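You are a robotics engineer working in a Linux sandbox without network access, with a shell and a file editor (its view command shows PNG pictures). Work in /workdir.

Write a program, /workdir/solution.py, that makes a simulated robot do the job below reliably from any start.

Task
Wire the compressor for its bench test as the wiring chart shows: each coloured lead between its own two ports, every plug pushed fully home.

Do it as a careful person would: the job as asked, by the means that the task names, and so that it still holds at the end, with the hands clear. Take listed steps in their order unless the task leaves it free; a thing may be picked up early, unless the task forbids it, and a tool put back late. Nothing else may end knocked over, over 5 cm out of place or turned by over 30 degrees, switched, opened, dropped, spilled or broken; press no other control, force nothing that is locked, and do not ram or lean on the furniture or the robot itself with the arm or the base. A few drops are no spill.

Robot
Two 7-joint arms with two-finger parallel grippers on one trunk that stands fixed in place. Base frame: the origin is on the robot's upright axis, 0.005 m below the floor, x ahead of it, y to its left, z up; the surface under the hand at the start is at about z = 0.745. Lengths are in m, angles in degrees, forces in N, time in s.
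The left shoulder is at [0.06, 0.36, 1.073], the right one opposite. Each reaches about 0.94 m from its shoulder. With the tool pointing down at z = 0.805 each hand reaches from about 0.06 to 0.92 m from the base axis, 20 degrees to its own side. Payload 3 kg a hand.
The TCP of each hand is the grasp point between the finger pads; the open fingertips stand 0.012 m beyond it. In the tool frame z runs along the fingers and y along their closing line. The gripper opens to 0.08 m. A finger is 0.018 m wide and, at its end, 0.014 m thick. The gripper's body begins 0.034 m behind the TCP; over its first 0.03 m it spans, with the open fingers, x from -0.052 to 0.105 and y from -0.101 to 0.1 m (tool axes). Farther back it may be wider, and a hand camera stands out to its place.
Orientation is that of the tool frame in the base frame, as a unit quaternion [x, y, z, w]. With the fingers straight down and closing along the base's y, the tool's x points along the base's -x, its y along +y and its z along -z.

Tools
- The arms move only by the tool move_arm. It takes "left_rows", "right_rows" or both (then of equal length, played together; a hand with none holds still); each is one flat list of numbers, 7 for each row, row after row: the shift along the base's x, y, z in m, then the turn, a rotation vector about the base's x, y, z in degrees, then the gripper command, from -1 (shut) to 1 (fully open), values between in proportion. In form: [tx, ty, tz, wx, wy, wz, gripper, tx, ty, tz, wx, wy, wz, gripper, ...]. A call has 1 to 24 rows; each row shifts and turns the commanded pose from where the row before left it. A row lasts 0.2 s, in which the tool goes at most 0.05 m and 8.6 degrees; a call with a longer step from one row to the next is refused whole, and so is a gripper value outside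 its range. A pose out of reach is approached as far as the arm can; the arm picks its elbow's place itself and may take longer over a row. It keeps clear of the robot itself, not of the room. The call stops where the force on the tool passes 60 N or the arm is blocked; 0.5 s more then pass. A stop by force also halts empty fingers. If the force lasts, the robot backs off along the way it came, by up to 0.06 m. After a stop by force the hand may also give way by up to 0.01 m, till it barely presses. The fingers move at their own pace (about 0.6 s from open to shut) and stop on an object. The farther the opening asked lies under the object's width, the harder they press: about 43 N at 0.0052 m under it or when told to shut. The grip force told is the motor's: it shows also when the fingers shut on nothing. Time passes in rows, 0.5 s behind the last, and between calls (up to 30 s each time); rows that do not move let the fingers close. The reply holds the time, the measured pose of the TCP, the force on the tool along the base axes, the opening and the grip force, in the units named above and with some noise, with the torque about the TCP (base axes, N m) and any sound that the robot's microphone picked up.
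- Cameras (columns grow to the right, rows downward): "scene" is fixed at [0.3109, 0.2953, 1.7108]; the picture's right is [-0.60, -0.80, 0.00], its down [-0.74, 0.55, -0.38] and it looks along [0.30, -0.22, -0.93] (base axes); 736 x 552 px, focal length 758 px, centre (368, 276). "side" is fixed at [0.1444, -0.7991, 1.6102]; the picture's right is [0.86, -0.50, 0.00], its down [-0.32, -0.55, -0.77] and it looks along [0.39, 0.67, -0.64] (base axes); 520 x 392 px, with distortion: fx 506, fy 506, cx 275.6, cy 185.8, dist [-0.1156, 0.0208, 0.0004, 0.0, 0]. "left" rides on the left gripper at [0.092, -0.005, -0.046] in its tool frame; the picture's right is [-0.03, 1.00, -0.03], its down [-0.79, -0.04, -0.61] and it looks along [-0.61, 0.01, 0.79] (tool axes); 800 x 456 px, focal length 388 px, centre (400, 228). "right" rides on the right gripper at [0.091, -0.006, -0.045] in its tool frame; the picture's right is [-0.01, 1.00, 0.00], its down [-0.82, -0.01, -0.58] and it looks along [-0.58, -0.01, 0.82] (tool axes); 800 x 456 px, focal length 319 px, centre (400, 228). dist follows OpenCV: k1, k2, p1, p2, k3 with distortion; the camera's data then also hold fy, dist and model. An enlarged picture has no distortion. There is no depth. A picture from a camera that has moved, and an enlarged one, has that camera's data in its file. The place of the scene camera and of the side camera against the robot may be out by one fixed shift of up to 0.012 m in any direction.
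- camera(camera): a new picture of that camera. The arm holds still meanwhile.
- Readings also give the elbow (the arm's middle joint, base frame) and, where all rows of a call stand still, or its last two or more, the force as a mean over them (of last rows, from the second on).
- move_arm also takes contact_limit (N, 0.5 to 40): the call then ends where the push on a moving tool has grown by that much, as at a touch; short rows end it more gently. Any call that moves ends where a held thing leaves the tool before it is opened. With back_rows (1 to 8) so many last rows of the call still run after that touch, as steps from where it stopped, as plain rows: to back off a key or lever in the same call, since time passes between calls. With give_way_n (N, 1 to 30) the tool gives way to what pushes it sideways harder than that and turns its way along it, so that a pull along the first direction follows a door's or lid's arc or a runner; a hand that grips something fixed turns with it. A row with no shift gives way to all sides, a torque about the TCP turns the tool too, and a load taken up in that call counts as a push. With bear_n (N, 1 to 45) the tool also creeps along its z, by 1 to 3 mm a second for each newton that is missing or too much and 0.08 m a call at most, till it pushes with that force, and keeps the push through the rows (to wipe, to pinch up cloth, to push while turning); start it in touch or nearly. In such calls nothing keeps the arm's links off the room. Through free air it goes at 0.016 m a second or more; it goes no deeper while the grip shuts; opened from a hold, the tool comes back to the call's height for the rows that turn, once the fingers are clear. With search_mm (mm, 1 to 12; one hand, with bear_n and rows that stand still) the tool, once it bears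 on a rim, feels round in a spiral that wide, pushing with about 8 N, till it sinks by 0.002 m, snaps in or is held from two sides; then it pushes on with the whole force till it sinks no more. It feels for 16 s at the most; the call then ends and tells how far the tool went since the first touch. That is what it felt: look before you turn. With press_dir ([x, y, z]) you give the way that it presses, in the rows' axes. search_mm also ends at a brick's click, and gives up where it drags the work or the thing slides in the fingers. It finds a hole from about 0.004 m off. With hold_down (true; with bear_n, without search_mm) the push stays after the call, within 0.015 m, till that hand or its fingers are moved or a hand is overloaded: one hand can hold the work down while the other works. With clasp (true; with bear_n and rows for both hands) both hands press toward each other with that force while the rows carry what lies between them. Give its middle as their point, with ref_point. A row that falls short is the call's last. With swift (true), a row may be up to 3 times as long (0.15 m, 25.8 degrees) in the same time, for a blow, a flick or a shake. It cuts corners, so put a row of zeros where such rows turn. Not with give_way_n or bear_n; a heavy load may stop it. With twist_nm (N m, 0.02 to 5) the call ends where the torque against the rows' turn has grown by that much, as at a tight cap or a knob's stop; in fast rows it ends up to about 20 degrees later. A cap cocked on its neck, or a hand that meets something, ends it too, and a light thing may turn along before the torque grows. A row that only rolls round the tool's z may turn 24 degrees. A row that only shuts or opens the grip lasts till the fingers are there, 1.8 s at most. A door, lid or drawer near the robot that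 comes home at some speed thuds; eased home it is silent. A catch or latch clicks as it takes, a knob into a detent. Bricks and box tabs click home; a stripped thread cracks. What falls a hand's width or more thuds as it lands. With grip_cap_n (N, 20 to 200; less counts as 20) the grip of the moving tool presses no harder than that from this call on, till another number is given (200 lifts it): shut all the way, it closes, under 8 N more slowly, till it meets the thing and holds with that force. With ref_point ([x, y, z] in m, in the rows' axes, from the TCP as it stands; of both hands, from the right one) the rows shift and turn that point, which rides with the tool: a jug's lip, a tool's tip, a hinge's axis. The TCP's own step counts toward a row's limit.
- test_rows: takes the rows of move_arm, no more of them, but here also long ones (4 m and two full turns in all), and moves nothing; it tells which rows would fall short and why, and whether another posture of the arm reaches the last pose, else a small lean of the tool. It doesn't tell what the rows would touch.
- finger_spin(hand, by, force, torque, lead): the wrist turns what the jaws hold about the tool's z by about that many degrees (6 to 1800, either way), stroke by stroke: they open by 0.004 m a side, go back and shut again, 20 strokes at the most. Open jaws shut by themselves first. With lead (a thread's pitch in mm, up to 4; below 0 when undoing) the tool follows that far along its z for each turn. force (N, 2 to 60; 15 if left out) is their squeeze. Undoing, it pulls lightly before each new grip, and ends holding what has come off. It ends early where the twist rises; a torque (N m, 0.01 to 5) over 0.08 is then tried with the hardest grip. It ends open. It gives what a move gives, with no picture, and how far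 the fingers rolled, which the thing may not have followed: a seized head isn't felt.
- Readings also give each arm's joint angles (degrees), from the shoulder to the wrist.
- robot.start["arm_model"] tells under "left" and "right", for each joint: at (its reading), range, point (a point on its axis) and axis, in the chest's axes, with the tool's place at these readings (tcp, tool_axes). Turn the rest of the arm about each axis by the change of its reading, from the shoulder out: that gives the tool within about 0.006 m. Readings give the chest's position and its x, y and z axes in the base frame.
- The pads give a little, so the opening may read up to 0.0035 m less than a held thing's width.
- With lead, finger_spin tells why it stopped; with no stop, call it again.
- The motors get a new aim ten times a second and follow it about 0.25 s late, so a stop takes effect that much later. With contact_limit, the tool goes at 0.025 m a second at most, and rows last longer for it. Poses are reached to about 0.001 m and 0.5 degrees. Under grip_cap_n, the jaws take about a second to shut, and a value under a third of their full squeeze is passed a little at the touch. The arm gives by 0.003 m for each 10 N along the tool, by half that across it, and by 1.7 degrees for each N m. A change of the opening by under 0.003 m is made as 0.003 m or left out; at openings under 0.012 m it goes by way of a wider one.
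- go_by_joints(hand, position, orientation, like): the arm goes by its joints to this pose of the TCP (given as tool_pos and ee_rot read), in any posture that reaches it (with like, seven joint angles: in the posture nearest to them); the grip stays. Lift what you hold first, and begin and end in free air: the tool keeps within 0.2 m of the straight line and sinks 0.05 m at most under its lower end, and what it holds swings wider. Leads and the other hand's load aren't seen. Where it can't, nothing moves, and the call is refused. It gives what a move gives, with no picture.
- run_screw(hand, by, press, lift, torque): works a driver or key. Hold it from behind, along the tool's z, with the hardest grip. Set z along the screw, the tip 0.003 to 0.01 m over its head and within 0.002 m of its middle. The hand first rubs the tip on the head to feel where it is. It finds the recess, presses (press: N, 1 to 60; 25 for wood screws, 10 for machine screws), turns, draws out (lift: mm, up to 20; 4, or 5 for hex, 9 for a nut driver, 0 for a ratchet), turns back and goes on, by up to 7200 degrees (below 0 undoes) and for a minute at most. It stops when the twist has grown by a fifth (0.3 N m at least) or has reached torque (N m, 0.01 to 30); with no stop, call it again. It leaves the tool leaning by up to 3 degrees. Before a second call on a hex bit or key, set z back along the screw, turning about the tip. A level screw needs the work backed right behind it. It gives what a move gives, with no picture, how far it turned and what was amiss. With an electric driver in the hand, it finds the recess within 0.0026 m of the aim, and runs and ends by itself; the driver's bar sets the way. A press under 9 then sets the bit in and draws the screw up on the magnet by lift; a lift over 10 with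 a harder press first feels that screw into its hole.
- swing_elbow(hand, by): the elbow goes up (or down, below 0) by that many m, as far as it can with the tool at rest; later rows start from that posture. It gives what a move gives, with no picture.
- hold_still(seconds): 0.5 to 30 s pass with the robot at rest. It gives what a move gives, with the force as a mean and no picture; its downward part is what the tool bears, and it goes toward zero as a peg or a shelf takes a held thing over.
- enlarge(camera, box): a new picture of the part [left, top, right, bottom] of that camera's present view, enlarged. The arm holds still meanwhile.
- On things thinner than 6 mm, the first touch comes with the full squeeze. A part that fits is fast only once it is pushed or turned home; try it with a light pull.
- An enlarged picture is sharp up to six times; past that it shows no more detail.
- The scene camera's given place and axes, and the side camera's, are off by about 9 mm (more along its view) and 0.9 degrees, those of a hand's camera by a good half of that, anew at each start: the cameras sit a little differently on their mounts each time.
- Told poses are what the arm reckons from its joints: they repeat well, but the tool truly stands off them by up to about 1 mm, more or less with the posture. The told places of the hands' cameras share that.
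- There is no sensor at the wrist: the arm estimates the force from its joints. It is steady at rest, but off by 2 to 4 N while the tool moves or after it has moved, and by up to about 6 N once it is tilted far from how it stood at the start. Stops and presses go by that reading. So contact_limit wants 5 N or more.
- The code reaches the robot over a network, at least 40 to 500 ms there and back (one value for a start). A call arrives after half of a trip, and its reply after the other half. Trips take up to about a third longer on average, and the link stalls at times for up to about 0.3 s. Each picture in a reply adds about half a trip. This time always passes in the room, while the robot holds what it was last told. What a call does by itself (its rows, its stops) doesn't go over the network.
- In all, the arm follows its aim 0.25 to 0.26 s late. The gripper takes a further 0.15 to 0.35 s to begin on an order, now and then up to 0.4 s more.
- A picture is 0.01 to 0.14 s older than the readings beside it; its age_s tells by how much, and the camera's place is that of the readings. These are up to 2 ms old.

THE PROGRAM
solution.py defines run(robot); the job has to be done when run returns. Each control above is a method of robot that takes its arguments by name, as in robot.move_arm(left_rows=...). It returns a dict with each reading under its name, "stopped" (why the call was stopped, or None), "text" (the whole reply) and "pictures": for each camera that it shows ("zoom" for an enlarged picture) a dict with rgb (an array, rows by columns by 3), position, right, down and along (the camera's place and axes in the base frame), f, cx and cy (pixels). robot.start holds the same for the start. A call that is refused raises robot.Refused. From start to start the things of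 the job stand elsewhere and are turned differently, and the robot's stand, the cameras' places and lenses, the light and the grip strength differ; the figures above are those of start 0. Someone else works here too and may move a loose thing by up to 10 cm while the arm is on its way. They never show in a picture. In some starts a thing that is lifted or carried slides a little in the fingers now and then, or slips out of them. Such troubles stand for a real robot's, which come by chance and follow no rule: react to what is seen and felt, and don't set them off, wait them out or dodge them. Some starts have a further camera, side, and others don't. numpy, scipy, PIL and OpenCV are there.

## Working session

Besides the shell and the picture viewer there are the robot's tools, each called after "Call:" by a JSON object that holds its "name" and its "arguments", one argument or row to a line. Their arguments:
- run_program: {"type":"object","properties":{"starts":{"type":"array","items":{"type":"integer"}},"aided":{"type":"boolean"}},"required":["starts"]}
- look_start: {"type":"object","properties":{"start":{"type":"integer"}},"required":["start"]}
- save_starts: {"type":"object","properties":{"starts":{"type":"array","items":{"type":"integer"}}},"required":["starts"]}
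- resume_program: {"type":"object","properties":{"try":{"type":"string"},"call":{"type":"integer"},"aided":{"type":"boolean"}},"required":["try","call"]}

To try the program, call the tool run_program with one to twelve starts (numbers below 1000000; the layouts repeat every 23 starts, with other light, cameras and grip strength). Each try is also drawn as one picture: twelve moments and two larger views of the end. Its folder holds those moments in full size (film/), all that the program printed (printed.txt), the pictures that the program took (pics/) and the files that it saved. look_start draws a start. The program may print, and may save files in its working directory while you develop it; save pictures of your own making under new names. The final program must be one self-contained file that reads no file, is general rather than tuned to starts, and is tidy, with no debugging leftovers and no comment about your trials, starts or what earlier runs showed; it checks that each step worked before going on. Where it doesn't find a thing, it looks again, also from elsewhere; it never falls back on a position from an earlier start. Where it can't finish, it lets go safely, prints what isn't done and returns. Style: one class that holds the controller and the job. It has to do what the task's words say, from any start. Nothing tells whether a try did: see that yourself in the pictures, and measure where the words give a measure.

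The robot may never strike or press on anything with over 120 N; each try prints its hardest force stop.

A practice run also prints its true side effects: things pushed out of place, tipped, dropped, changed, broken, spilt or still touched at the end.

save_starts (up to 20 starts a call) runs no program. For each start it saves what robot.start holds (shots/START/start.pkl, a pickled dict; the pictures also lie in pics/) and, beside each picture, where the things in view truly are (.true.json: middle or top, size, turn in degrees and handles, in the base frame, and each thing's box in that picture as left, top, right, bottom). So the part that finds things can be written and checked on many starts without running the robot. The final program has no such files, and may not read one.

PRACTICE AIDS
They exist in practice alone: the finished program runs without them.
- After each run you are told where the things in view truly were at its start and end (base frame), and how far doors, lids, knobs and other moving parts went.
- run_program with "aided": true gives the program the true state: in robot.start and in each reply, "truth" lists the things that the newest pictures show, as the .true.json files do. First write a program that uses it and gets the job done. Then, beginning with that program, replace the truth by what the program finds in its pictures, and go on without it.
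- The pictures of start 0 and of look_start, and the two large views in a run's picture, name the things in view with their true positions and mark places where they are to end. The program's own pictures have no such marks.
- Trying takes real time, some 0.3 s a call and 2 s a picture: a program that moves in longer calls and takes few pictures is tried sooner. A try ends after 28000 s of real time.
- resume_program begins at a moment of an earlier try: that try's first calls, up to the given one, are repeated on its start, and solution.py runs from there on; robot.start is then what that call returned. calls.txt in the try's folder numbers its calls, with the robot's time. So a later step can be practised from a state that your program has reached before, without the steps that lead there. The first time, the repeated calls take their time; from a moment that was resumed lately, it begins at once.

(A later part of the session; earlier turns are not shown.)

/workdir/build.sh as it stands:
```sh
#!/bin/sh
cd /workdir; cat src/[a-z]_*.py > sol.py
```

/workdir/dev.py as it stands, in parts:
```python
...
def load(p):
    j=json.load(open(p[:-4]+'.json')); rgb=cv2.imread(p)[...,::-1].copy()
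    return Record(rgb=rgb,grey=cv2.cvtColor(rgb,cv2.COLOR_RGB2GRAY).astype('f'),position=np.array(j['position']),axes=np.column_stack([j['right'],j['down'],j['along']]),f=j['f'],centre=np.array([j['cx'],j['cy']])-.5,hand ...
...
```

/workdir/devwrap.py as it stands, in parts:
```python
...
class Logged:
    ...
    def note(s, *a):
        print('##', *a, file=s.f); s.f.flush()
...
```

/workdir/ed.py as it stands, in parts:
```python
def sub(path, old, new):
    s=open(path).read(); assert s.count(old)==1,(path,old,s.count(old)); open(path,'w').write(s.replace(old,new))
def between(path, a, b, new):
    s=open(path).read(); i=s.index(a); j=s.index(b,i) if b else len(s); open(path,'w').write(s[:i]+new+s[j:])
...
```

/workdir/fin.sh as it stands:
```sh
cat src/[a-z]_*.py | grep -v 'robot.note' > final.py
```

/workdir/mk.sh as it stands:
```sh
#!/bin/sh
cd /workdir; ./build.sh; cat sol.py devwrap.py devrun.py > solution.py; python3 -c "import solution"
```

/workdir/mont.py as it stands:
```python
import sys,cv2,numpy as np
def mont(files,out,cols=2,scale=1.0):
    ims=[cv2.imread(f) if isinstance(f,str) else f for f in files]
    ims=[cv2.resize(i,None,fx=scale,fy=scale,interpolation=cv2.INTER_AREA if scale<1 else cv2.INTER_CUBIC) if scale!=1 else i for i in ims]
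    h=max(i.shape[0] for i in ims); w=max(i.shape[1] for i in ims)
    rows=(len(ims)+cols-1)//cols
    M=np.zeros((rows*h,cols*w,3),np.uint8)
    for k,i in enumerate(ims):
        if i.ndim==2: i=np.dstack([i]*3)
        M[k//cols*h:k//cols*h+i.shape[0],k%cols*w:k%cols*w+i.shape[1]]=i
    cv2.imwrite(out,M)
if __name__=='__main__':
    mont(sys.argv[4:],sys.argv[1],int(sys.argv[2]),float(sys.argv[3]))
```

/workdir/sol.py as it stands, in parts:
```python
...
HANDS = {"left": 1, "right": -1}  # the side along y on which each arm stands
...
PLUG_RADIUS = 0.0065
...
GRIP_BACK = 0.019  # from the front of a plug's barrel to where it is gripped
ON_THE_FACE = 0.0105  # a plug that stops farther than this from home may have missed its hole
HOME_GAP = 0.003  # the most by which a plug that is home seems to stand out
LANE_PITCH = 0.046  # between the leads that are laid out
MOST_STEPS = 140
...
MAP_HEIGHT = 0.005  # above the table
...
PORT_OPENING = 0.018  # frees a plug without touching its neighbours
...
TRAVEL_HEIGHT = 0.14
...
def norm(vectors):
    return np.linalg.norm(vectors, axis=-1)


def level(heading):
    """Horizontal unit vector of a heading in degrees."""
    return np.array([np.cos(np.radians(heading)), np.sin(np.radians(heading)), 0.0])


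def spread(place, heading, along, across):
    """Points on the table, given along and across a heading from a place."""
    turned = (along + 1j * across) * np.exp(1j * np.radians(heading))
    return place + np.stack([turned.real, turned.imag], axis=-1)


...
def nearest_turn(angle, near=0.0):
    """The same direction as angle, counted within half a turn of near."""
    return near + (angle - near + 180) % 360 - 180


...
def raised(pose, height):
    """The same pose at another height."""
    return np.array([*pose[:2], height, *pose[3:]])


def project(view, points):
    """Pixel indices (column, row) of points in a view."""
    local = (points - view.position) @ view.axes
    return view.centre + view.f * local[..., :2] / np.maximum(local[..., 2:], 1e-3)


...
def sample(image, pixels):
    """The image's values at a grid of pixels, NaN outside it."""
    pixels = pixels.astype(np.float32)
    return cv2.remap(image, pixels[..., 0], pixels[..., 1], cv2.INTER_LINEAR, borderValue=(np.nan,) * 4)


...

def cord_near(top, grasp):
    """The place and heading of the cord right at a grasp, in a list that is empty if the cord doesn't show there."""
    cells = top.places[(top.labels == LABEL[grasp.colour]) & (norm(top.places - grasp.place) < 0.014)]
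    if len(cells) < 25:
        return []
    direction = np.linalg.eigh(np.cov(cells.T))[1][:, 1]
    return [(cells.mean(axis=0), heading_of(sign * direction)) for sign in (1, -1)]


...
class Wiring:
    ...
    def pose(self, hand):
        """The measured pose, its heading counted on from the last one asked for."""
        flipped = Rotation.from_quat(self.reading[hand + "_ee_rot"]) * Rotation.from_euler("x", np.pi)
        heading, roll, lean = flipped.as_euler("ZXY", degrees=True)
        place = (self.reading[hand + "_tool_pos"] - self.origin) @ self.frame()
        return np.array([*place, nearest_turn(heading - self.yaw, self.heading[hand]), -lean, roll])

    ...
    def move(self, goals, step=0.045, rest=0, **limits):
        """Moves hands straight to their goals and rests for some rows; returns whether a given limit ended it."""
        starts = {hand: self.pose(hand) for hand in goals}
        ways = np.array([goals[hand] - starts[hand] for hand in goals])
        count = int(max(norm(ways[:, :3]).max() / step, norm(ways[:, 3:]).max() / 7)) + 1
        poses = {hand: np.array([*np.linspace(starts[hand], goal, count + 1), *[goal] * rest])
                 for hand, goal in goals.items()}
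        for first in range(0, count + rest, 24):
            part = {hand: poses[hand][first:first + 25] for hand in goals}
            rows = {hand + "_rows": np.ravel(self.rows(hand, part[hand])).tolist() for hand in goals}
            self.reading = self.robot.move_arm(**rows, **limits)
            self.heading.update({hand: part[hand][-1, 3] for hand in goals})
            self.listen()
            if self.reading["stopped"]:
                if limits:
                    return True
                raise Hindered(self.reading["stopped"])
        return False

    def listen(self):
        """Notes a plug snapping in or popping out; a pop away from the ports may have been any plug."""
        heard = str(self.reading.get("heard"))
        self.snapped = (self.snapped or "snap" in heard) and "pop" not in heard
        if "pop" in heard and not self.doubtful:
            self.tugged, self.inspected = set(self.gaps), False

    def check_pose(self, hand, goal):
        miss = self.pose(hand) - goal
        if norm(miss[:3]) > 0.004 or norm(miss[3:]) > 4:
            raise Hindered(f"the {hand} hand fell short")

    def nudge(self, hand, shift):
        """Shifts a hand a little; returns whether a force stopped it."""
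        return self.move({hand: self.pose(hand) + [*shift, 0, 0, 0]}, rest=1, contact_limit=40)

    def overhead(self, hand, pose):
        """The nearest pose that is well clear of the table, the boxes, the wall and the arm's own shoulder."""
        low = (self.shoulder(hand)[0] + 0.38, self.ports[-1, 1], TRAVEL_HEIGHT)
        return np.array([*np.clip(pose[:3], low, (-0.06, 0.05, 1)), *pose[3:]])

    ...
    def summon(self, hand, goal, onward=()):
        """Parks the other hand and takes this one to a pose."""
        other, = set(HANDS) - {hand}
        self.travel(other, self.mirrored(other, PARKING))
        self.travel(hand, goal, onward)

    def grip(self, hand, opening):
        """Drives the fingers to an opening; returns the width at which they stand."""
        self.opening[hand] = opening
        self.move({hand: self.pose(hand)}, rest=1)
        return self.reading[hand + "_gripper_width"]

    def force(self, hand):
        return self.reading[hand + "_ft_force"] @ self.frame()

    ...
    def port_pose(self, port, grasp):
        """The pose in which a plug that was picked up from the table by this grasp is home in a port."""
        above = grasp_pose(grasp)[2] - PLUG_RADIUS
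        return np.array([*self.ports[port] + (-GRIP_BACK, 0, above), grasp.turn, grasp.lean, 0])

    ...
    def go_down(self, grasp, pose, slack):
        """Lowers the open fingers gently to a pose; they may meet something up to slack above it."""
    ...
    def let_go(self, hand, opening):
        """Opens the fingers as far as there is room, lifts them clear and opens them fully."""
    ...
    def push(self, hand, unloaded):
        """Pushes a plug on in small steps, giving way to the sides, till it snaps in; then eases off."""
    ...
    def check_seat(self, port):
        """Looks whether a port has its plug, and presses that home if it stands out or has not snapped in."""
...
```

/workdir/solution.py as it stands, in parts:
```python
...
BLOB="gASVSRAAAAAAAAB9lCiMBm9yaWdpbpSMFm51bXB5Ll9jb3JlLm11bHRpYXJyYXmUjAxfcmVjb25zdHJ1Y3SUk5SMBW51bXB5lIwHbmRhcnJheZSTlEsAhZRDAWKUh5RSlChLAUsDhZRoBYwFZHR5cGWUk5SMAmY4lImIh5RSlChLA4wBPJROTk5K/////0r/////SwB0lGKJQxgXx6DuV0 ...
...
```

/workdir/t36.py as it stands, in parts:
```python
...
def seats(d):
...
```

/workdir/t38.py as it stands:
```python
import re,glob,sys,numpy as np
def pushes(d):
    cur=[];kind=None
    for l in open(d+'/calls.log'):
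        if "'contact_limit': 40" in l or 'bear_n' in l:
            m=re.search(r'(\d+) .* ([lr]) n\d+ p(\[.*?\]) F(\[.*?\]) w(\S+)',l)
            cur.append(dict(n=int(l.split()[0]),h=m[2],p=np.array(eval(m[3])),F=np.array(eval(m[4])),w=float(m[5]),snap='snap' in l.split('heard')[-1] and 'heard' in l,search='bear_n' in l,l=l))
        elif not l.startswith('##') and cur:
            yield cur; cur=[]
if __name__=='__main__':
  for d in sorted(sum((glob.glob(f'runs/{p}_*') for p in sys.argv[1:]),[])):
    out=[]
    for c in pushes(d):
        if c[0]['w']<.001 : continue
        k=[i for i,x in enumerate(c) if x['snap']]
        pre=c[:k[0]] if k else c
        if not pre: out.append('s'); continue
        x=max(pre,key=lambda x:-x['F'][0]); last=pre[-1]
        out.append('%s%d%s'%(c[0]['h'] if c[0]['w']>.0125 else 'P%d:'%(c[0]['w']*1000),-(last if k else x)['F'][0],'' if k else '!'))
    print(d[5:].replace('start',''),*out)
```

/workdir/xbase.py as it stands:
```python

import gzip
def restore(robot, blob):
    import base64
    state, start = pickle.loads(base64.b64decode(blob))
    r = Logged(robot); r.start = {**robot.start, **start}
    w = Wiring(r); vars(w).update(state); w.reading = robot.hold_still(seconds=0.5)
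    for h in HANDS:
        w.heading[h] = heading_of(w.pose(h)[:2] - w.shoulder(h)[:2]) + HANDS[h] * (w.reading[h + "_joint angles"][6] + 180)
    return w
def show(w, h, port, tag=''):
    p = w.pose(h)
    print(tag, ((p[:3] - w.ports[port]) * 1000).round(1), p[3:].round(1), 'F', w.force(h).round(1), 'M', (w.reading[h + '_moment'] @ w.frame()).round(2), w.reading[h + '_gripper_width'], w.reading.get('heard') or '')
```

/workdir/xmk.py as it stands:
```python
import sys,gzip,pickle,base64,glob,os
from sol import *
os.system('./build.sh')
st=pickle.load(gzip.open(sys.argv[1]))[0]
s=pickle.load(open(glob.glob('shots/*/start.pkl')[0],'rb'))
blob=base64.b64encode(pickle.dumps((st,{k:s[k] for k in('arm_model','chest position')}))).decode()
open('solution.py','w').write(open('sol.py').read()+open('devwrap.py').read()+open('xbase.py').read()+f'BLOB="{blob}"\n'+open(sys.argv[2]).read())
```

```bash
cd /workdir && cat > x2.py <<'E'
def run(robot):
    w = restore(robot, BLOB)
    h = min(HANDS, key=lambda h: w.reading[h + '_gripper_width']); w.opening[h] = 0
    port = int(np.abs(w.ports[:, 1] - w.pose(h)[1]).argmin())
    turn = round(w.pose(h)[3] / 180) * 180; angles = (turn, -8 if turn else 20, 0)
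    show(w, h, port)
    for k in range(26):
        f = w.force(h)
        if w.snapped and f[0] < -18 or norm(f) > 51: break
        shift = 0.002 if norm(f) < 30 else 0.001, *0.0001 * f[1:]
        w.move({h: np.array([*w.pose(h)[:3] + shift, *angles])}, rest=1, contact_limit=40); show(w, h, port, k)
    w.nudge(h, (0.0001, 0.0001, 0.0001) * w.force(h)); show(w, h, port, 'ease')
    w.grip(h, PORT_OPENING); show(w, h, port, 'open')
E
python3 xmk.py runs/017_start31/state24.pkl x2.py && python3 -c "import solution"; python3 - <<'E'
from t38 import *
for d in sorted(glob.glob('runs/01[457]_*')):
    for c in pushes(d):
        if max(-x['F'][0] for x in c)>45: print(d[5:],c[0]['n'],c[0]['search'],c[0]['w'],any(x['snap'] for x in c), sum('REFUSED' in l for l in open(d+'/calls.log')))
E
```

```text
014_start70 331 True 0.0118 False 0
014_start70 564 True 0.012 False 0
014_start70 594 False 0.0106 False 0
014_start75 489 True 0.0121 False 0
014_start75 515 False 0.0101 False 0
014_start75 541 False 0.0109 True 0
014_start77 399 True 0.0129 False 0
015_start94 514 True 0.0118 False 0
015_start94 544 False 0.0096 False 0
015_start94 574 False 0.0096 False 0
015_start94 845 True 0.0118 True 0
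015_start94 932 True 0.0118 False 0
015_start94 963 False 0.0081 False 0
015_start94 993 False 0.0081 False 0
015_start94 1093 False 0.0092 True 0
015_start98 531 True 0.0117 False 0
017_start107 603 True 0.0133 True 0
017_start107 759 True 0.0133 True 0
017_start12 428 True 0.0124 False 0
017_start12 570 True 0.0124 True 0
017_start12 691 True 0.0124 False 0
017_start12 758 True 0.0124 True 0
017_start12 841 True 0.0124 False 0
017_start31 641 True 0.0129 False 0
017_start31 672 False 0.012 False 0
017_start31 965 True 0.0129 False 0
```

Call:
{"name": "resume_program", "arguments": {
  "try": "017_start31",
  "call": 641
}}

```text
start 31: the program ran to its end; ended at 1115 s after 8 calls; force stops 0; side effects: none; picture: runs/022_start31/film.png
truly, at the start (base frame, m): brown test lead middle [0.741, 0.207, 0.739]; brown test plug middle [0.756, 0.398, 0.742], turned 173.0 degrees; brown test plug middle [0.721, 0.017, 0.742], turned -12.0 degrees; black test lead middle [0.699, 0.001, 0.738]; black test plug middle [0.724, 0.265, 0.742], turned 140.0 degrees; black test plug middle [0.678, -0.264, 0.742], turned -4.0 degrees; blue test lead middle [0.709, 0.127, 0.739]; blue test plug middle [0.651, 0.36, 0.742], turned -176.0 degrees; blue test plug middle [0.752, -0.108, 0.742], turned 1.0 degrees; red test lead middle [0.525, 0.017, 0.738]; red test plug middle [0.477, 0.234, 0.742], turned 13.0 degrees; red test plug middle [0.572, -0.199, 0.742], turned -73.0 degrees; yellow test lead middle [0.592, 0.137, 0.739]; yellow test plug middle [0.607, 0.356, 0.742], turned -4.0 degrees; yellow test plug middle [0.581, -0.084, 0.742], turned 174.0 degrees; green test lead middle [0.57, -0.038, 0.738]
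truly, at the end (base frame, m): brown test lead middle [0.496, 0.215, 0.739]; brown test plug middle [0.517, 0.404, 0.743], turned 172.0 degrees; brown test plug middle [0.511, 0.026, 0.743], turned 11.0 degrees; black test lead middle [0.633, -0.03, 0.746]; black test plug middle [0.754, 0.115, 0.766], turned 65.0 degrees; black test plug middle [0.76, -0.173, 0.766], turned -91.0 degrees; blue test lead middle [0.636, 0.16, 0.749]; blue test plug middle [0.745, 0.281, 0.766], turned -91.0 degrees; blue test plug middle [0.754, 0.032, 0.766], turned 104.0 degrees; red test lead middle [0.396, 0.002, 0.738]; red test plug middle [0.38, 0.222, 0.743], turned -170.0 degrees; red test plug middle [0.393, -0.219, 0.742], turned 20.0 degrees; yellow test lead middle [0.496, 0.008, 0.738]; yellow test plug middle [0.494, 0.23, 0.743], turned -177.0 degrees; yellow test plug middle [0.487, -0.213, 0.742], turned 7.0 degrees; green test lead middle [0.451, 0.081, 0.738]
 [-27.7   1.6   8.9] [-2.  17.   0.2] F [ 2.  -0.4 -0.2] M [0.01 0.11 0.13] 0.0129 
0 [-28.1   0.8   7.7] [-0.4 19.5 -0.1] F [-2.5 -1.2 -0.6] M [-0.14  0.22  0.02] 0.0129 
1 [-27.4   0.4   7.2] [ 0.3 20.1 -0.1] F [-7.2 -1.3 -0.9] M [0.   0.19 0.13] 0.0129 
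2 [-26.6   0.7   7.3] [ 0.2 19.9  0.3] F [-8.4 -2.1  0. ] M [0.02 0.17 0.1 ] 0.0129 
3 [-26.1   0.6   7.4] [ 0.2 19.8  0.2] F [-15.7   0.8   1.6] M [0.07 0.07 0.17] 0.0129 
4 [-25.8   0.8   7.2] [-0.4 19.9 -0.3] F [-19.5  -0.7   2.4] M [0.02 0.14 0.19] 0.0129 
ease [-25.8   0.8   7.1] [-0.5 20.  -0.2] F [-13.1  -1.2   0.6] M [0.   0.15 0.16] 0.0129 
open [-25.8   0.9   7.1] [-0.5 20.  -0.2] F [ 1.3 -0.4 -0.1] M [0.03 0.06 0.2 ] 0.018
```

```bash
cd /workdir && sed -i 's/vars(w).update(state);/vars(w).update(state); w.snapped = False;/' xbase.py && python3 xmk.py runs/017_start31/state24.pkl x2.py && python3 -c "import solution"
```

```text
(no output)
```

Call:
{"name": "resume_program", "arguments": {
  "try": "017_start31",
  "call": 641
}}

```text
start 31: the program ran to its end; ended at 1119 s after 12 calls; force stops 0; side effects: none; picture: runs/023_start31/film.png
truly, at the start (base frame, m): brown test lead middle [0.741, 0.207, 0.739]; brown test plug middle [0.756, 0.398, 0.742], turned 173.0 degrees; brown test plug middle [0.721, 0.017, 0.742], turned -12.0 degrees; black test lead middle [0.699, 0.001, 0.738]; black test plug middle [0.724, 0.265, 0.742], turned 140.0 degrees; black test plug middle [0.678, -0.264, 0.742], turned -4.0 degrees; blue test lead middle [0.709, 0.127, 0.739]; blue test plug middle [0.651, 0.36, 0.742], turned -176.0 degrees; blue test plug middle [0.752, -0.108, 0.742], turned 1.0 degrees; red test lead middle [0.525, 0.017, 0.738]; red test plug middle [0.477, 0.234, 0.742], turned 13.0 degrees; red test plug middle [0.572, -0.199, 0.742], turned -73.0 degrees; yellow test lead middle [0.592, 0.137, 0.739]; yellow test plug middle [0.607, 0.356, 0.742], turned -4.0 degrees; yellow test plug middle [0.581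, -0.084, 0.742], turned 174.0 degrees; green test lead middle [0.57, -0.038, 0.738]
truly, at the end (base frame, m): brown test lead middle [0.496, 0.215, 0.739]; brown test plug middle [0.517, 0.404, 0.743], turned 172.0 degrees; brown test plug middle [0.511, 0.026, 0.743], turned 11.0 degrees; black test lead middle [0.633, -0.03, 0.746]; black test plug middle [0.754, 0.115, 0.766], turned 65.0 degrees; black test plug middle [0.76, -0.173, 0.766], turned -92.0 degrees; blue test lead middle [0.638, 0.16, 0.749]; blue test plug middle [0.75, 0.281, 0.766], turned -90.0 degrees; blue test plug middle [0.754, 0.032, 0.766], turned 104.0 degrees; red test lead middle [0.396, 0.002, 0.738]; red test plug middle [0.38, 0.222, 0.743], turned -170.0 degrees; red test plug middle [0.393, -0.219, 0.742], turned 20.0 degrees; yellow test lead middle [0.496, 0.008, 0.738]; yellow test plug middle [0.494, 0.23, 0.743], turned -177.0 degrees; yellow test plug middle [0.487, -0.213, 0.742], turned 7.0 degrees; green test lead middle [0.451, 0.081, 0.738]
 [-27.7   1.6   8.9] [-2.  17.   0.2] F [ 2.  -0.4 -0.2] M [0.01 0.11 0.13] 0.0129 
0 [-28.1   0.7   7.8] [-0.4 19.5 -0.1] F [-3.6 -0.7 -1.2] M [-0.09  0.25 -0.01] 0.0129 
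1 [-27.    0.5   7.2] [ 0.3 20.  -0.1] F [-5.8 -1.8 -1.7] M [ 0.03  0.24 -0.05] 0.0129 
2 [-26.4   0.5   7.4] [ 0.2 19.9  0.3] F [-9.1 -2.  -0.7] M [ 0.04  0.23 -0.05] 0.0129 
3 [-26.    0.5   7.3] [ 0.1 20.   0.1] F [-14.4  -0.    2. ] M [0.05 0.09 0.  ] 0.0129 
4 [-25.6   0.9   7.4] [-0.3 19.8 -0. ] F [-19.6   0.7   1.9] M [0.04 0.19 0.04] 0.0129 
5 [-25.2   0.6   7.2] [ 0.1 20.  -0.1] F [-24.8   0.7   2.6] M [ 0.08  0.11 -0.04] 0.0129 
6 [-24.8   0.6   7.3] [ 0.1 20.  -0.1] F [-28.9   0.8   3.7] M [ 0.06  0.14 -0.06] 0.0129 
7 [-24.6   0.5   7.5] [ 0.2 19.7  0.2] F [-33.3   0.7   3.4] M [ 0.14  0.22 -0.07] 0.0129 
8 [-20.    0.9   7.3] [-0.4 20.   0.2] F [-24.5  -0.6   2. ] M [0.16 0.15 0.21] 0.0129 snap
ease [-20.    0.9   7.3] [-0.4 20.   0.1] F [-18.5  -1.4   0.6] M [0.16 0.15 0.23] 0.0129 
open [-20.    0.9   7.2] [-0.3 20.   0.1] F [-0.1 -0.7  0.2] M [0.16 0.02 0.18] 0.018
```

```bash
cd /workdir && cat > t37.py <<'E'
import pickle,numpy as np,cv2,sys
from scipy import ndimage
from mont import mont
S=pickle.load(open('v/seats.pkl','rb'))
x=np.arange(-0.05,0.008,0.0002)*1000; y=np.arange(141)*.2-14
S=[s for s in S if not np.isnan(s.patch[x<4]).any() and s.old<14]
for s in S:
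    logs=np.log(np.nan_to_num(s.patch,nan=50)+6)
    edge=np.linalg.norm(ndimage.gaussian_filter(logs,(2,2,0),order=(1,0,0)),axis=2)[:,abs(y)<3.5].mean(1)
    rng=(x>-15)&(x<3)
    e=edge*rng
    peaks=np.flatnonzero((e==ndimage.maximum_filter1d(e,5))&(e>0.35*e.max()))
    s.front=x[peaks[0]]
    side=ndimage.gaussian_filter1d(logs[:,(abs(y)>7.5)&(abs(y)<10)].mean((1,2)),7,order=2)
    exp=6.5*s.cam[0]/s.cam[2]
    s.ring=x[np.argmax(side*(abs(x-exp)<2.5))]-exp
    s.gap=s.ring-s.front
bins=[-10,-2,-1,-.5,0,.5,1,1.5,2,2.5,3,4,6,20]; print(bins)
for k in (lambda s:-s.front,lambda s:s.gap):
  for c in sorted({s.colour for s in S}):
    g=[k(s) for s in S if s.colour==c]; print('%7s'%c,len(g),np.histogram(g,bins)[0])
print('ring',np.histogram([s.ring for s in S],bins)[0])
B=sorted(S,key=lambda s:-s.gap)[:55]
ims=[]
for s in B:
    im=np.ascontiguousarray(np.nan_to_num(s.patch)[::-1,::-1,::-1][:160].clip(0,255).astype('u1'))
    cv2.putText(im,s.run.replace('start',''),(2,115),0,.5,(255,255,255),1); cv2.putText(im,'p%d n%d'%(s.port,s.n),(2,135),0,.5,(255,255,255),1); cv2.putText(im,'%.1f (%.1f)'%(s.gap,-s.front),(2,155),0,.5,(255,255,255),1)
    ims.append(im)
mont(ims,'v/a.png',11,1)
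E
python3 t37.py
```

```text
[-10, -2, -1, -0.5, 0, 0.5, 1, 1.5, 2, 2.5, 3, 4, 6, 20]
  black 159 [ 0  6 13 39 83 13  1  1  1  0  0  2  0]
   blue 158 [ 0  0  7 34 89 19  0  0  0  0  2  7  0]
  brown 159 [ 0  1  7 31 87 22  5  0  0  0  3  3  0]
  green 157 [  0   0   4  29 113  10   0   0   0   0   0   1   0]
    red 160 [ 0  0  7 40 96  9  3  1  0  0  3  1  0]
 yellow 160 [ 0  0  5 41 86 18  8  1  0  0  1  0  0]
  black 159 [  0   0  14   1 127   9   3   1   2   0   0   2   0]
   blue 158 [  0   0   0   1 136  12   0   0   0   0   3   6   0]
  brown 159 [  0   0   2   1 136  13   1   0   0   0   2   4   0]
  green 157 [  0   0   0   1 145  10   0   0   0   0   0   1   0]
    red 160 [  0   0   0   1 141  12   2   0   0   0   2   2   0]
 yellow 160 [  0   0   0   2 133  18   4   2   0   0   1   0   0]
ring [  0   1  20 236 535 146  15   0   0   0   0   0   0]
```

View /workdir/v/a.png

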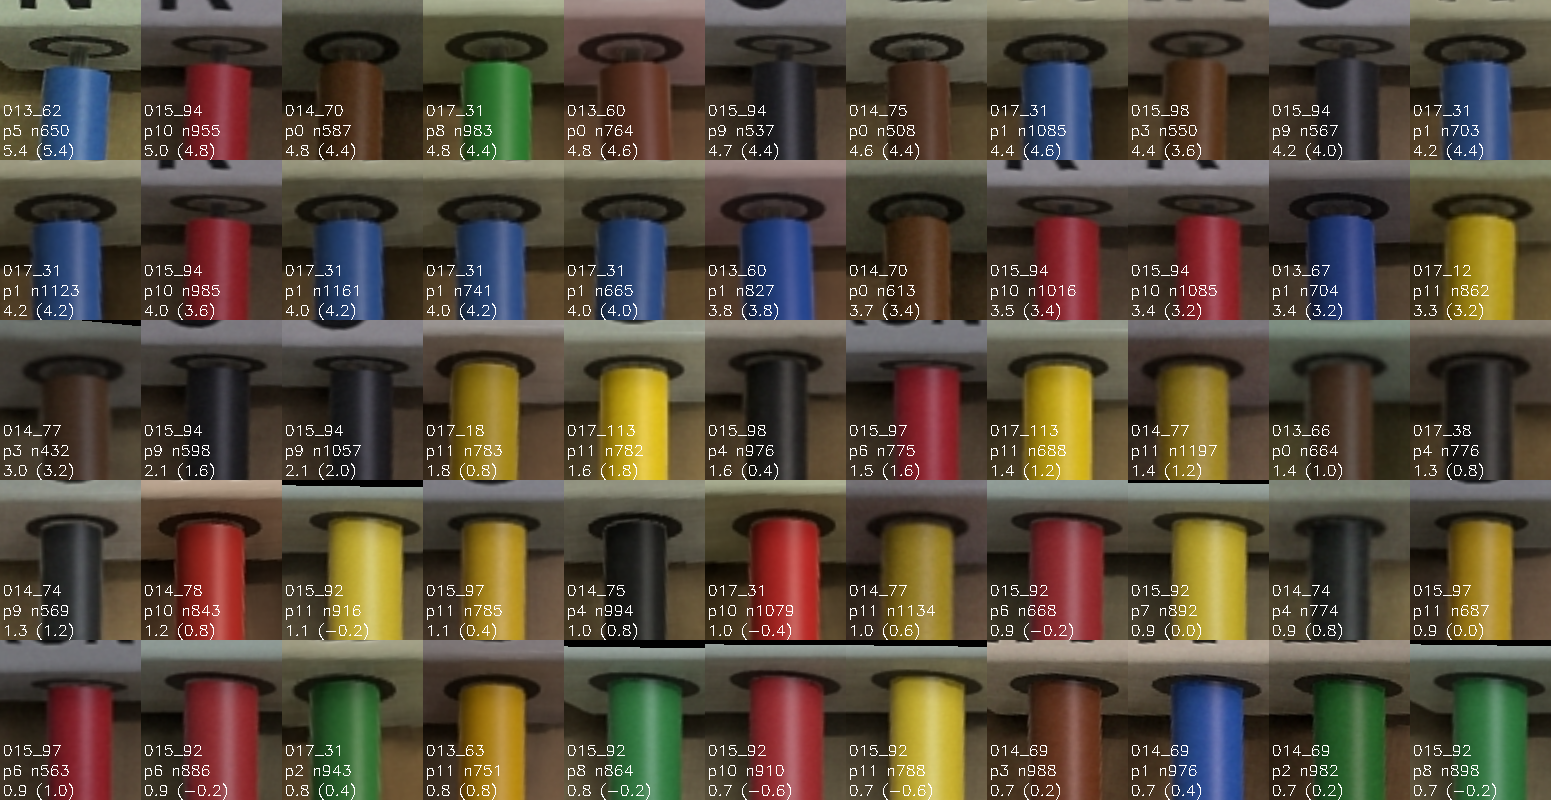

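```bash
cd /workdir && cat ed.py && sed -n 92,182p src/o_act.py && grep -n "tugged\|nudge" src/*.py | cut -c1-150
```

```text
def sub(path, old, new):
    s=open(path).read(); assert s.count(old)==1,(path,old,s.count(old)); open(path,'w').write(s.replace(old,new))
def between(path, a, b, new):
    s=open(path).read(); i=s.index(a); j=s.index(b,i) if b else len(s); open(path,'w').write(s[:i]+new+s[j:])
A,B,C,D,E,M,N,O=['/workdir/src/'+f+'.py' for f in 'a_head b_ports c_chart d_map e_hand m_control n_plan o_act'.split()]
    def plug_in(self, grasp, end):
        """Takes a plug, brings it to its port and pushes it home."""
        hand, home = grasp.hand, self.port_pose(end.port, grasp)
        self.pick(grasp, 0.002, home)
        home[2] = self.ports[end.port, 2] + self.pose(hand)[2] - self.reading[hand + "_gripper_width"] / 2
        home[1:3] += self.drifts[hand]
        far, nearer, near = (home - [PIN_LENGTH + gap, 0, 0, 0, 0, 0] for gap in (0.013, 0.008, 0.003))
        for goal in (raised(grasp_pose(grasp), CARRY_HEIGHT), raised(far, CARRY_HEIGHT), far):
            self.carry(grasp, goal)
        self.check_pose(hand, far)
        self.snapped = False
        self.doubtful.add(end.port)
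        self.latched.discard(end.port)
        for goal in (nearer, near):
            self.move({hand: goal}, step=0.003, rest=1)
        unloaded = self.force(hand)
        self.robot.note('near', ((self.pose(hand) - near)[:3] * 1000).round(1), unloaded)
        self.move({hand: np.array([home[0], *self.pose(hand)[1:]])}, step=0.002, contact_limit=8)
        touch = self.pose(hand)
        self.robot.note('touch', ((touch - home)[:3] * 1000).round(1), self.force(hand))
        if touch[0] < home[0] - ON_THE_FACE:
            in_hole = self.move({hand: touch}, rest=3, bear_n=12, search_mm=6, press_dir=self.frame()[:, 0].tolist())
            self.robot.note('searched', ((self.pose(hand) - home)[:3] * 1000).round(1), self.force(hand))
            if not in_hole and self.pose(hand)[0] < min(touch[0] + 0.002, home[0] - ON_THE_FACE):
                raise Hindered(f"the {grasp.colour} plug did not find its port")
        self.push(hand, unloaded)
        self.robot.note('pushed', end.port, hand, grasp.turn, self.snapped, ((self.pose(hand) - home)[:3] * 1000).round(1), self.force(hand))
        if self.snapped:
            self.latched.add(end.port)
            self.drifts[hand] = self.drifts[hand] + 0.4 * np.clip((self.pose(hand) - home)[1:3], -0.0015, 0.0015)
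        elif self.pose(hand)[0] < home[0] - 0.007:
            raise Hindered(f"the {grasp.colour} plug did not go in")
        self.let_go(hand, PORT_OPENING)

    def push(self, hand, unloaded):
        """Pushes a plug on in small steps, giving way to the sides, till it snaps in; then eases off."""
        for _ in range(26):
            force = self.force(hand)
            shift = 0.002 if norm(force) < 30 else 0.001, *0.0001 * (force - unloaded)[1:]
            if self.snapped or norm(force) > 51 or self.nudge(hand, shift):
                break
        self.nudge(hand, (0.0003, 0.0001, 0.0001) * (self.force(hand) - unloaded))

    def seat_gap(self, port):
        """How far the plug in a port stands out, seen from close by; None if no view shows a plug there."""
        seat = self.ports[port, :2] - (GRIP_BACK, 0)
        hand = "left" if port < len(self.ports) / 2 else "right"
        gaps = []
        for x, y in ((-0.105, 0), (-0.115, 0.05), (-0.085, -0.05)):
            self.summon(hand, np.array([x, seat[1] + y, TRAVEL_HEIGHT, 0, 34, 0]))
            top = self.close_up(hand, seat, self.ports[port, 2])
            # Against the box's shadow the sheen on a dark barrel looks like metal.
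            shaded = np.all(np.abs(top.places - self.ports[port, :2]) < (0.018, 0.007), axis=2)
            top.labels[shaded & (top.labels == LABEL["metal"])] = LABEL[self.colours[port]]
            for plug in find_plugs(top, self.colours[port]):
                self.robot.note('seat', port, ((seat - plug.place) * 1000).round(1), plug.heading, round(plug.score, 2))
                if np.all(np.abs(seat - plug.place) < (0.014, 0.005)) and abs(nearest_turn(plug.heading)) < 20:
                    gaps.append(seat[0] - plug.place[0])
            if min(gaps, default=np.inf) <= HOME_GAP:
                break
        return min(gaps, default=None)

    def press_home(self, port, gap):
        """Shuts the fingers behind the barrel of a plug that stands out and pushes it in."""
        self.grasp = grasp = self.port_grasps(port, place=self.ports[port, :2], opening=PORT_OPENING)[0]
        pose = self.port_pose(port, grasp) - [gap + 0.025, 0, 0, 0, 0, 0]
        self.summon(grasp.hand, raised(pose, TRAVEL_HEIGHT), [pose])
        self.go_down(grasp, pose, 0.003)
        self.grip(grasp.hand, 0.004)
        self.snapped = False
        self.push(grasp.hand, self.force(grasp.hand))
        self.tugged.discard(port)
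        if self.snapped:
            self.latched.add(port)
        self.let_go(grasp.hand, PORT_OPENING)

    def is_home(self, port):
        return port in self.latched - self.tugged and self.gaps.get(port, np.inf) <= HOME_GAP

    def check_seat(self, port):
        """Looks whether a port has its plug, and presses that home if it stands out or has not snapped in."""
        gap = self.seat_gap(port)
        self.doubtful.discard(port)
        self.gaps.pop(port, None)
        for presses_left in (2, 1, 0):
            if gap is not None:
                self.gaps[port] = gap
                if presses_left and not self.is_home(port):
                    self.press_home(port, gap)
                    gap = self.seat_gap(port)

src/m_control.py:34:        self.tugged = set()  # ports whose plug may have been pulled loose since
src/m_control.py:80:            self.tugged, self.inspected = set(self.gaps), False
src/m_control.py:87:    def nudge(self, hand, shift):
src/o_act.py:89:        self.nudge(grasp.hand, (0.004, 0, 0.004))
src/o_act.py:131:            if self.snapped or norm(force) > 51 or self.nudge(hand, shift):
src/o_act.py:133:        self.nudge(hand, (0.0003, 0.0001, 0.0001) * (self.force(hand) - unloaded))
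src/o_act.py:163:        self.tugged.discard(port)
src/o_act.py:169:        return port in self.latched - self.tugged and self.gaps.get(port, np.inf) <= HOME_GAP
```

```bash
cd /workdir && cat > p21.py <<'E'
from ed import *
sub(A,'HOME_GAP = 0.003  # the most by which a plug that is home seems to stand out\n',
 'HOME_GAP = 0.0012  # the most by which a plug that is home seems to stand out\n'
 'FIRM_PUSH, TIGHT_PUSH, HARDEST_PUSH = 20, 35, 48\n')
sub(D,'def cord_near(top, grasp):','''def barrel_gap(view, port):
    """How far before its port's ring the barrel of a plug ends, from a view down on both."""
    along, across = np.mgrid[-0.02:0.006:0.0002, -0.0102:0.0103:0.0002]
    ridge = port + np.dstack([along, across, np.full_like(along, PLUG_RADIUS)])
    logs = np.log(np.nan_to_num(sample(view.rgb, project(view, ridge))) + 6)
    x, aside, sight = along[:, 0], np.abs(across[0]), view.position - port
    edges = norm(ndimage.gaussian_filter(logs, (2, 2, 0), (1, 0, 0)))[:, aside < 0.0035].mean(axis=1) * (x < 0.003)
    front = x[(edges == ndimage.maximum_filter1d(edges, 5)) & (edges >= 0.35 * edges.max())][0]
    # The ring shows as a dark spot on each side of the barrel, lower down than its ridge.
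    spots = ndimage.gaussian_filter1d(logs[:, aside > 0.0079].mean(axis=(1, 2)), 7, order=2)
    ring = x - PLUG_RADIUS * sight[0] / sight[2]
    return ring[np.argmax(spots * (np.abs(ring) < 0.002))] - front


def cord_near(top, grasp):''')
sub(M,'        self.tugged = set()  # ports whose plug may have been pulled loose since\n','')
between(M,'    def listen(self):','    def check_pose','')
sub(M,'''            self.listen()
            if self.reading["stopped"]:''','''            self.snapped = self.snapped or "snap" in str(self.reading.get("heard"))
            if self.reading["stopped"]:''')
sub(M,'                self.listen()\n','')
between(M,'    def nudge(','    def overhead','''    def nudge(self, hand, shift, angles=None):
        """Shifts a hand a little, turning it to these angles if any are given; returns whether a force stopped it."""
        pose = self.pose(hand)
        goal = np.append(pose[:3] + shift, pose[3:] if angles is None else angles)
        return self.move({hand: goal}, rest=1, contact_limit=40)

''')
sub(O,'np.array([home[0], *self.pose(hand)[1:]])','np.array([home[0] - 0.006, *self.pose(hand)[1:]])')
sub(O,'self.push(hand, unloaded)','self.push(hand, home, unloaded)')
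between(O,'    def push(','    def seat_gap','''    def push(self, hand, home, unloaded):
        """Pushes a plug on in small steps till it has snapped in and bears firmly on its box; then eases off.

        Lest the pin jam, the hand is kept straight and gives way to the sides, and a tight plug is wiggled.
        """
        for step in range(32):
            force = self.force(hand) - unloaded
            if self.snapped and -force[0] > FIRM_PUSH or self.pose(hand)[0] > home[0] + 0.005:
                break
            ahead = min(0.002, 0.00015 * (HARDEST_PUSH - norm(self.force(hand))))
            aside = 0.0002 * force[1:] + 0.003 * level(90 * step)[:2] * (-force[0] > TIGHT_PUSH)
            if self.nudge(hand, (ahead, *aside), home[3:]):
                break
        self.nudge(hand, 0.00015 * (self.force(hand) - unloaded))

''')
between(O,"                self.robot.note('seat'","            if min(gaps, default=np.inf)",'''                if np.all(np.abs(seat - plug.place) < (0.014, 0.005)) and abs(nearest_turn(plug.heading)) < 20:
                    front = spread(plug.place, plug.heading, GRIP_BACK, 0)
                    gaps.append(barrel_gap(top.view, np.array([self.ports[port, 0], front[1], MAP_HEIGHT])))
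                    self.robot.note('seat', port, (np.array([gaps[-1], seat[1] - front[1]]) * 1000).round(1), plug.heading, round(plug.score, 2))
''')
between(O,'        pose = self.port_pose(port, grasp) - [gap','        if self.snapped:\n            self.latched.add(port)','''        pose, home = (self.port_pose(port, grasp) - [back, 0, 0, 0, 0, 0] for back in (0.029 + gap, 0.022))
        self.summon(grasp.hand, raised(pose, TRAVEL_HEIGHT), [pose])
        self.go_down(grasp, pose, 0.003)
        self.grip(grasp.hand, 0.002)
        self.snapped = False
        self.push(grasp.hand, home, self.force(grasp.hand))
''')
sub(O,'self.latched - self.tugged','self.latched')
E
python3 p21.py && cat > x3.py <<'E'
def run(robot):
    w = restore(robot, BLOB); h = 'left'; w.opening[h] = 0; port = 1
    for k in range(4): w.nudge(h, (0.002, 0, 0))
    w.let_go(h, PORT_OPENING)
    nudge = w.nudge
    def spy(*a):
        r = nudge(*a); show(w, h, port); return r
    w.nudge = spy
    for p in (1, 4, 5, 9): w.check_seat(p)
    print(w.gaps, w.latched)
E
python3 xmk.py runs/017_start31/state24.pkl x3.py && python3 -c "import solution"
```

```text
(no output)
```

Call:
{"name": "resume_program", "arguments": {
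  "try": "017_start31",
  "call": 641
}}

```text
start 31: the program ran to its end; ended at 1158 s after 44 calls; force stops 0; side effects: none; picture: runs/024_start31/film.png
truly, at the start (base frame, m): brown test lead middle [0.741, 0.207, 0.739]; brown test plug middle [0.756, 0.398, 0.742], turned 173.0 degrees; brown test plug middle [0.721, 0.017, 0.742], turned -12.0 degrees; black test lead middle [0.699, 0.001, 0.738]; black test plug middle [0.724, 0.265, 0.742], turned 140.0 degrees; black test plug middle [0.678, -0.264, 0.742], turned -4.0 degrees; blue test lead middle [0.709, 0.127, 0.739]; blue test plug middle [0.651, 0.36, 0.742], turned -176.0 degrees; blue test plug middle [0.752, -0.108, 0.742], turned 1.0 degrees; red test lead middle [0.525, 0.017, 0.738]; red test plug middle [0.477, 0.234, 0.742], turned 13.0 degrees; red test plug middle [0.572, -0.199, 0.742], turned -73.0 degrees; yellow test lead middle [0.592, 0.137, 0.739]; yellow test plug middle [0.607, 0.356, 0.742], turned -4.0 degrees; yellow test plug middle [0.581, -0.084, 0.742], turned 174.0 degrees; green test lead middle [0.57, -0.038, 0.738]
truly, at the end (base frame, m): brown test lead middle [0.496, 0.215, 0.739]; brown test plug middle [0.517, 0.404, 0.743], turned 172.0 degrees; brown test plug middle [0.511, 0.026, 0.743], turned 11.0 degrees; black test lead middle [0.633, -0.03, 0.746]; black test plug middle [0.754, 0.115, 0.766], turned 64.0 degrees; black test plug middle [0.76, -0.173, 0.766], turned -92.0 degrees; blue test lead middle [0.638, 0.16, 0.749]; blue test plug middle [0.75, 0.281, 0.766], turned -89.0 degrees; blue test plug middle [0.754, 0.032, 0.766], turned 104.0 degrees; red test lead middle [0.396, 0.002, 0.738]; red test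 plug middle [0.38, 0.222, 0.743], turned -170.0 degrees; red test plug middle [0.393, -0.219, 0.742], turned 20.0 degrees; yellow test lead middle [0.496, 0.008, 0.738]; yellow test plug middle [0.494, 0.23, 0.743], turned -177.0 degrees; yellow test plug middle [0.487, -0.213, 0.742], turned 7.0 degrees; green test lead middle [0.451, 0.081, 0.738]
 [-54.3   0.1   8.3] [ 0.1 19.6  0.3] F [-3.6 -0.3  0.5] M [0.25 0.31 0.26] 0.0078 
 [-54.    0.3   7.7] [ 0.  19.9  0.1] F [-7.7 -1.3  1.2] M [0.25 0.28 0.28] 0.0078 
 [-53.5   0.3   6.7] [ 0.  19.6  0.1] F [-12.9  -1.    0.6] M [0.26 0.41 0.18] 0.0078 
 [-53.3   0.3   5. ] [ 0.  19.8  0. ] F [-17.2  -0.8   0.9] M [0.18 0.52 0.23] 0.0078 
 [-52.8   0.2   4.9] [-0.  19.8 -0.1] F [-19.5  -0.5   0.6] M [0.16 0.5  0.25] 0.0078 
 [-52.7   0.    4.8] [-0.  19.6 -0.1] F [-24.8  -0.5   2.2] M [0.2  0.51 0.26] 0.0075 
 [-52.7   0.    4.7] [-0.  20.  -0.1] F [-31.7   0.    4.2] M [0.25 0.5  0.34] 0.0075 
 [-52.7   0.    4.8] [-0.1 19.7 -0.1] F [-36.3  -1.1   3.9] M [0.23 0.54 0.34] 0.0075 
 [-52.6   0.4   4.8] [-0.4 19.9  0.2] F [-41.1  -4.4   2.6] M [0.11 0.53 0.33] 0.0075 
 [-51.2   1.5   5.2] [-0.4 19.9 -0.1] F [-37.9  -3.7  -2.2] M [0.16 0.45 0.08] 0.0075 
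 [-47.5   0.5   6.9] [ 0.5 20.3  0.3] F [-34.6  -0.5   0.1] M [0.1  0.28 0.09] 0.0075 snap
 [-47.6   0.6   6.9] [ 0.5 20.7  0.2] F [-19.8  -0.5  -3.8] M [0.14 0.24 0.08] 0.0078 
{1: np.float64(0.0002228672185081472), 4: np.float64(1.9248017920401195e-05), 5: np.float64(-1.978512574462698e-05), 9: np.float64(-2.027982606375104e-06)} {np.int64(9), np.int64(4), np.int64(5), 1}
```

```bash
cd /workdir && python3 - <<'E'
from ed import *
sub(O,'(0.029 + gap, 0.022)','(0.029 + gap, 0.024)')
E
./mk.sh && sh fin.sh && awk 'length>120' final.py; python3 smoke.py 1 2>&1 | tail -2
```

```text
A step failed and will be tried anew: the blue lead is caught
Not done: no plug is home in ports 1, 2, 4, 5, 6, 7, 8, 9, 10, 11, 12, counted from the left.
```

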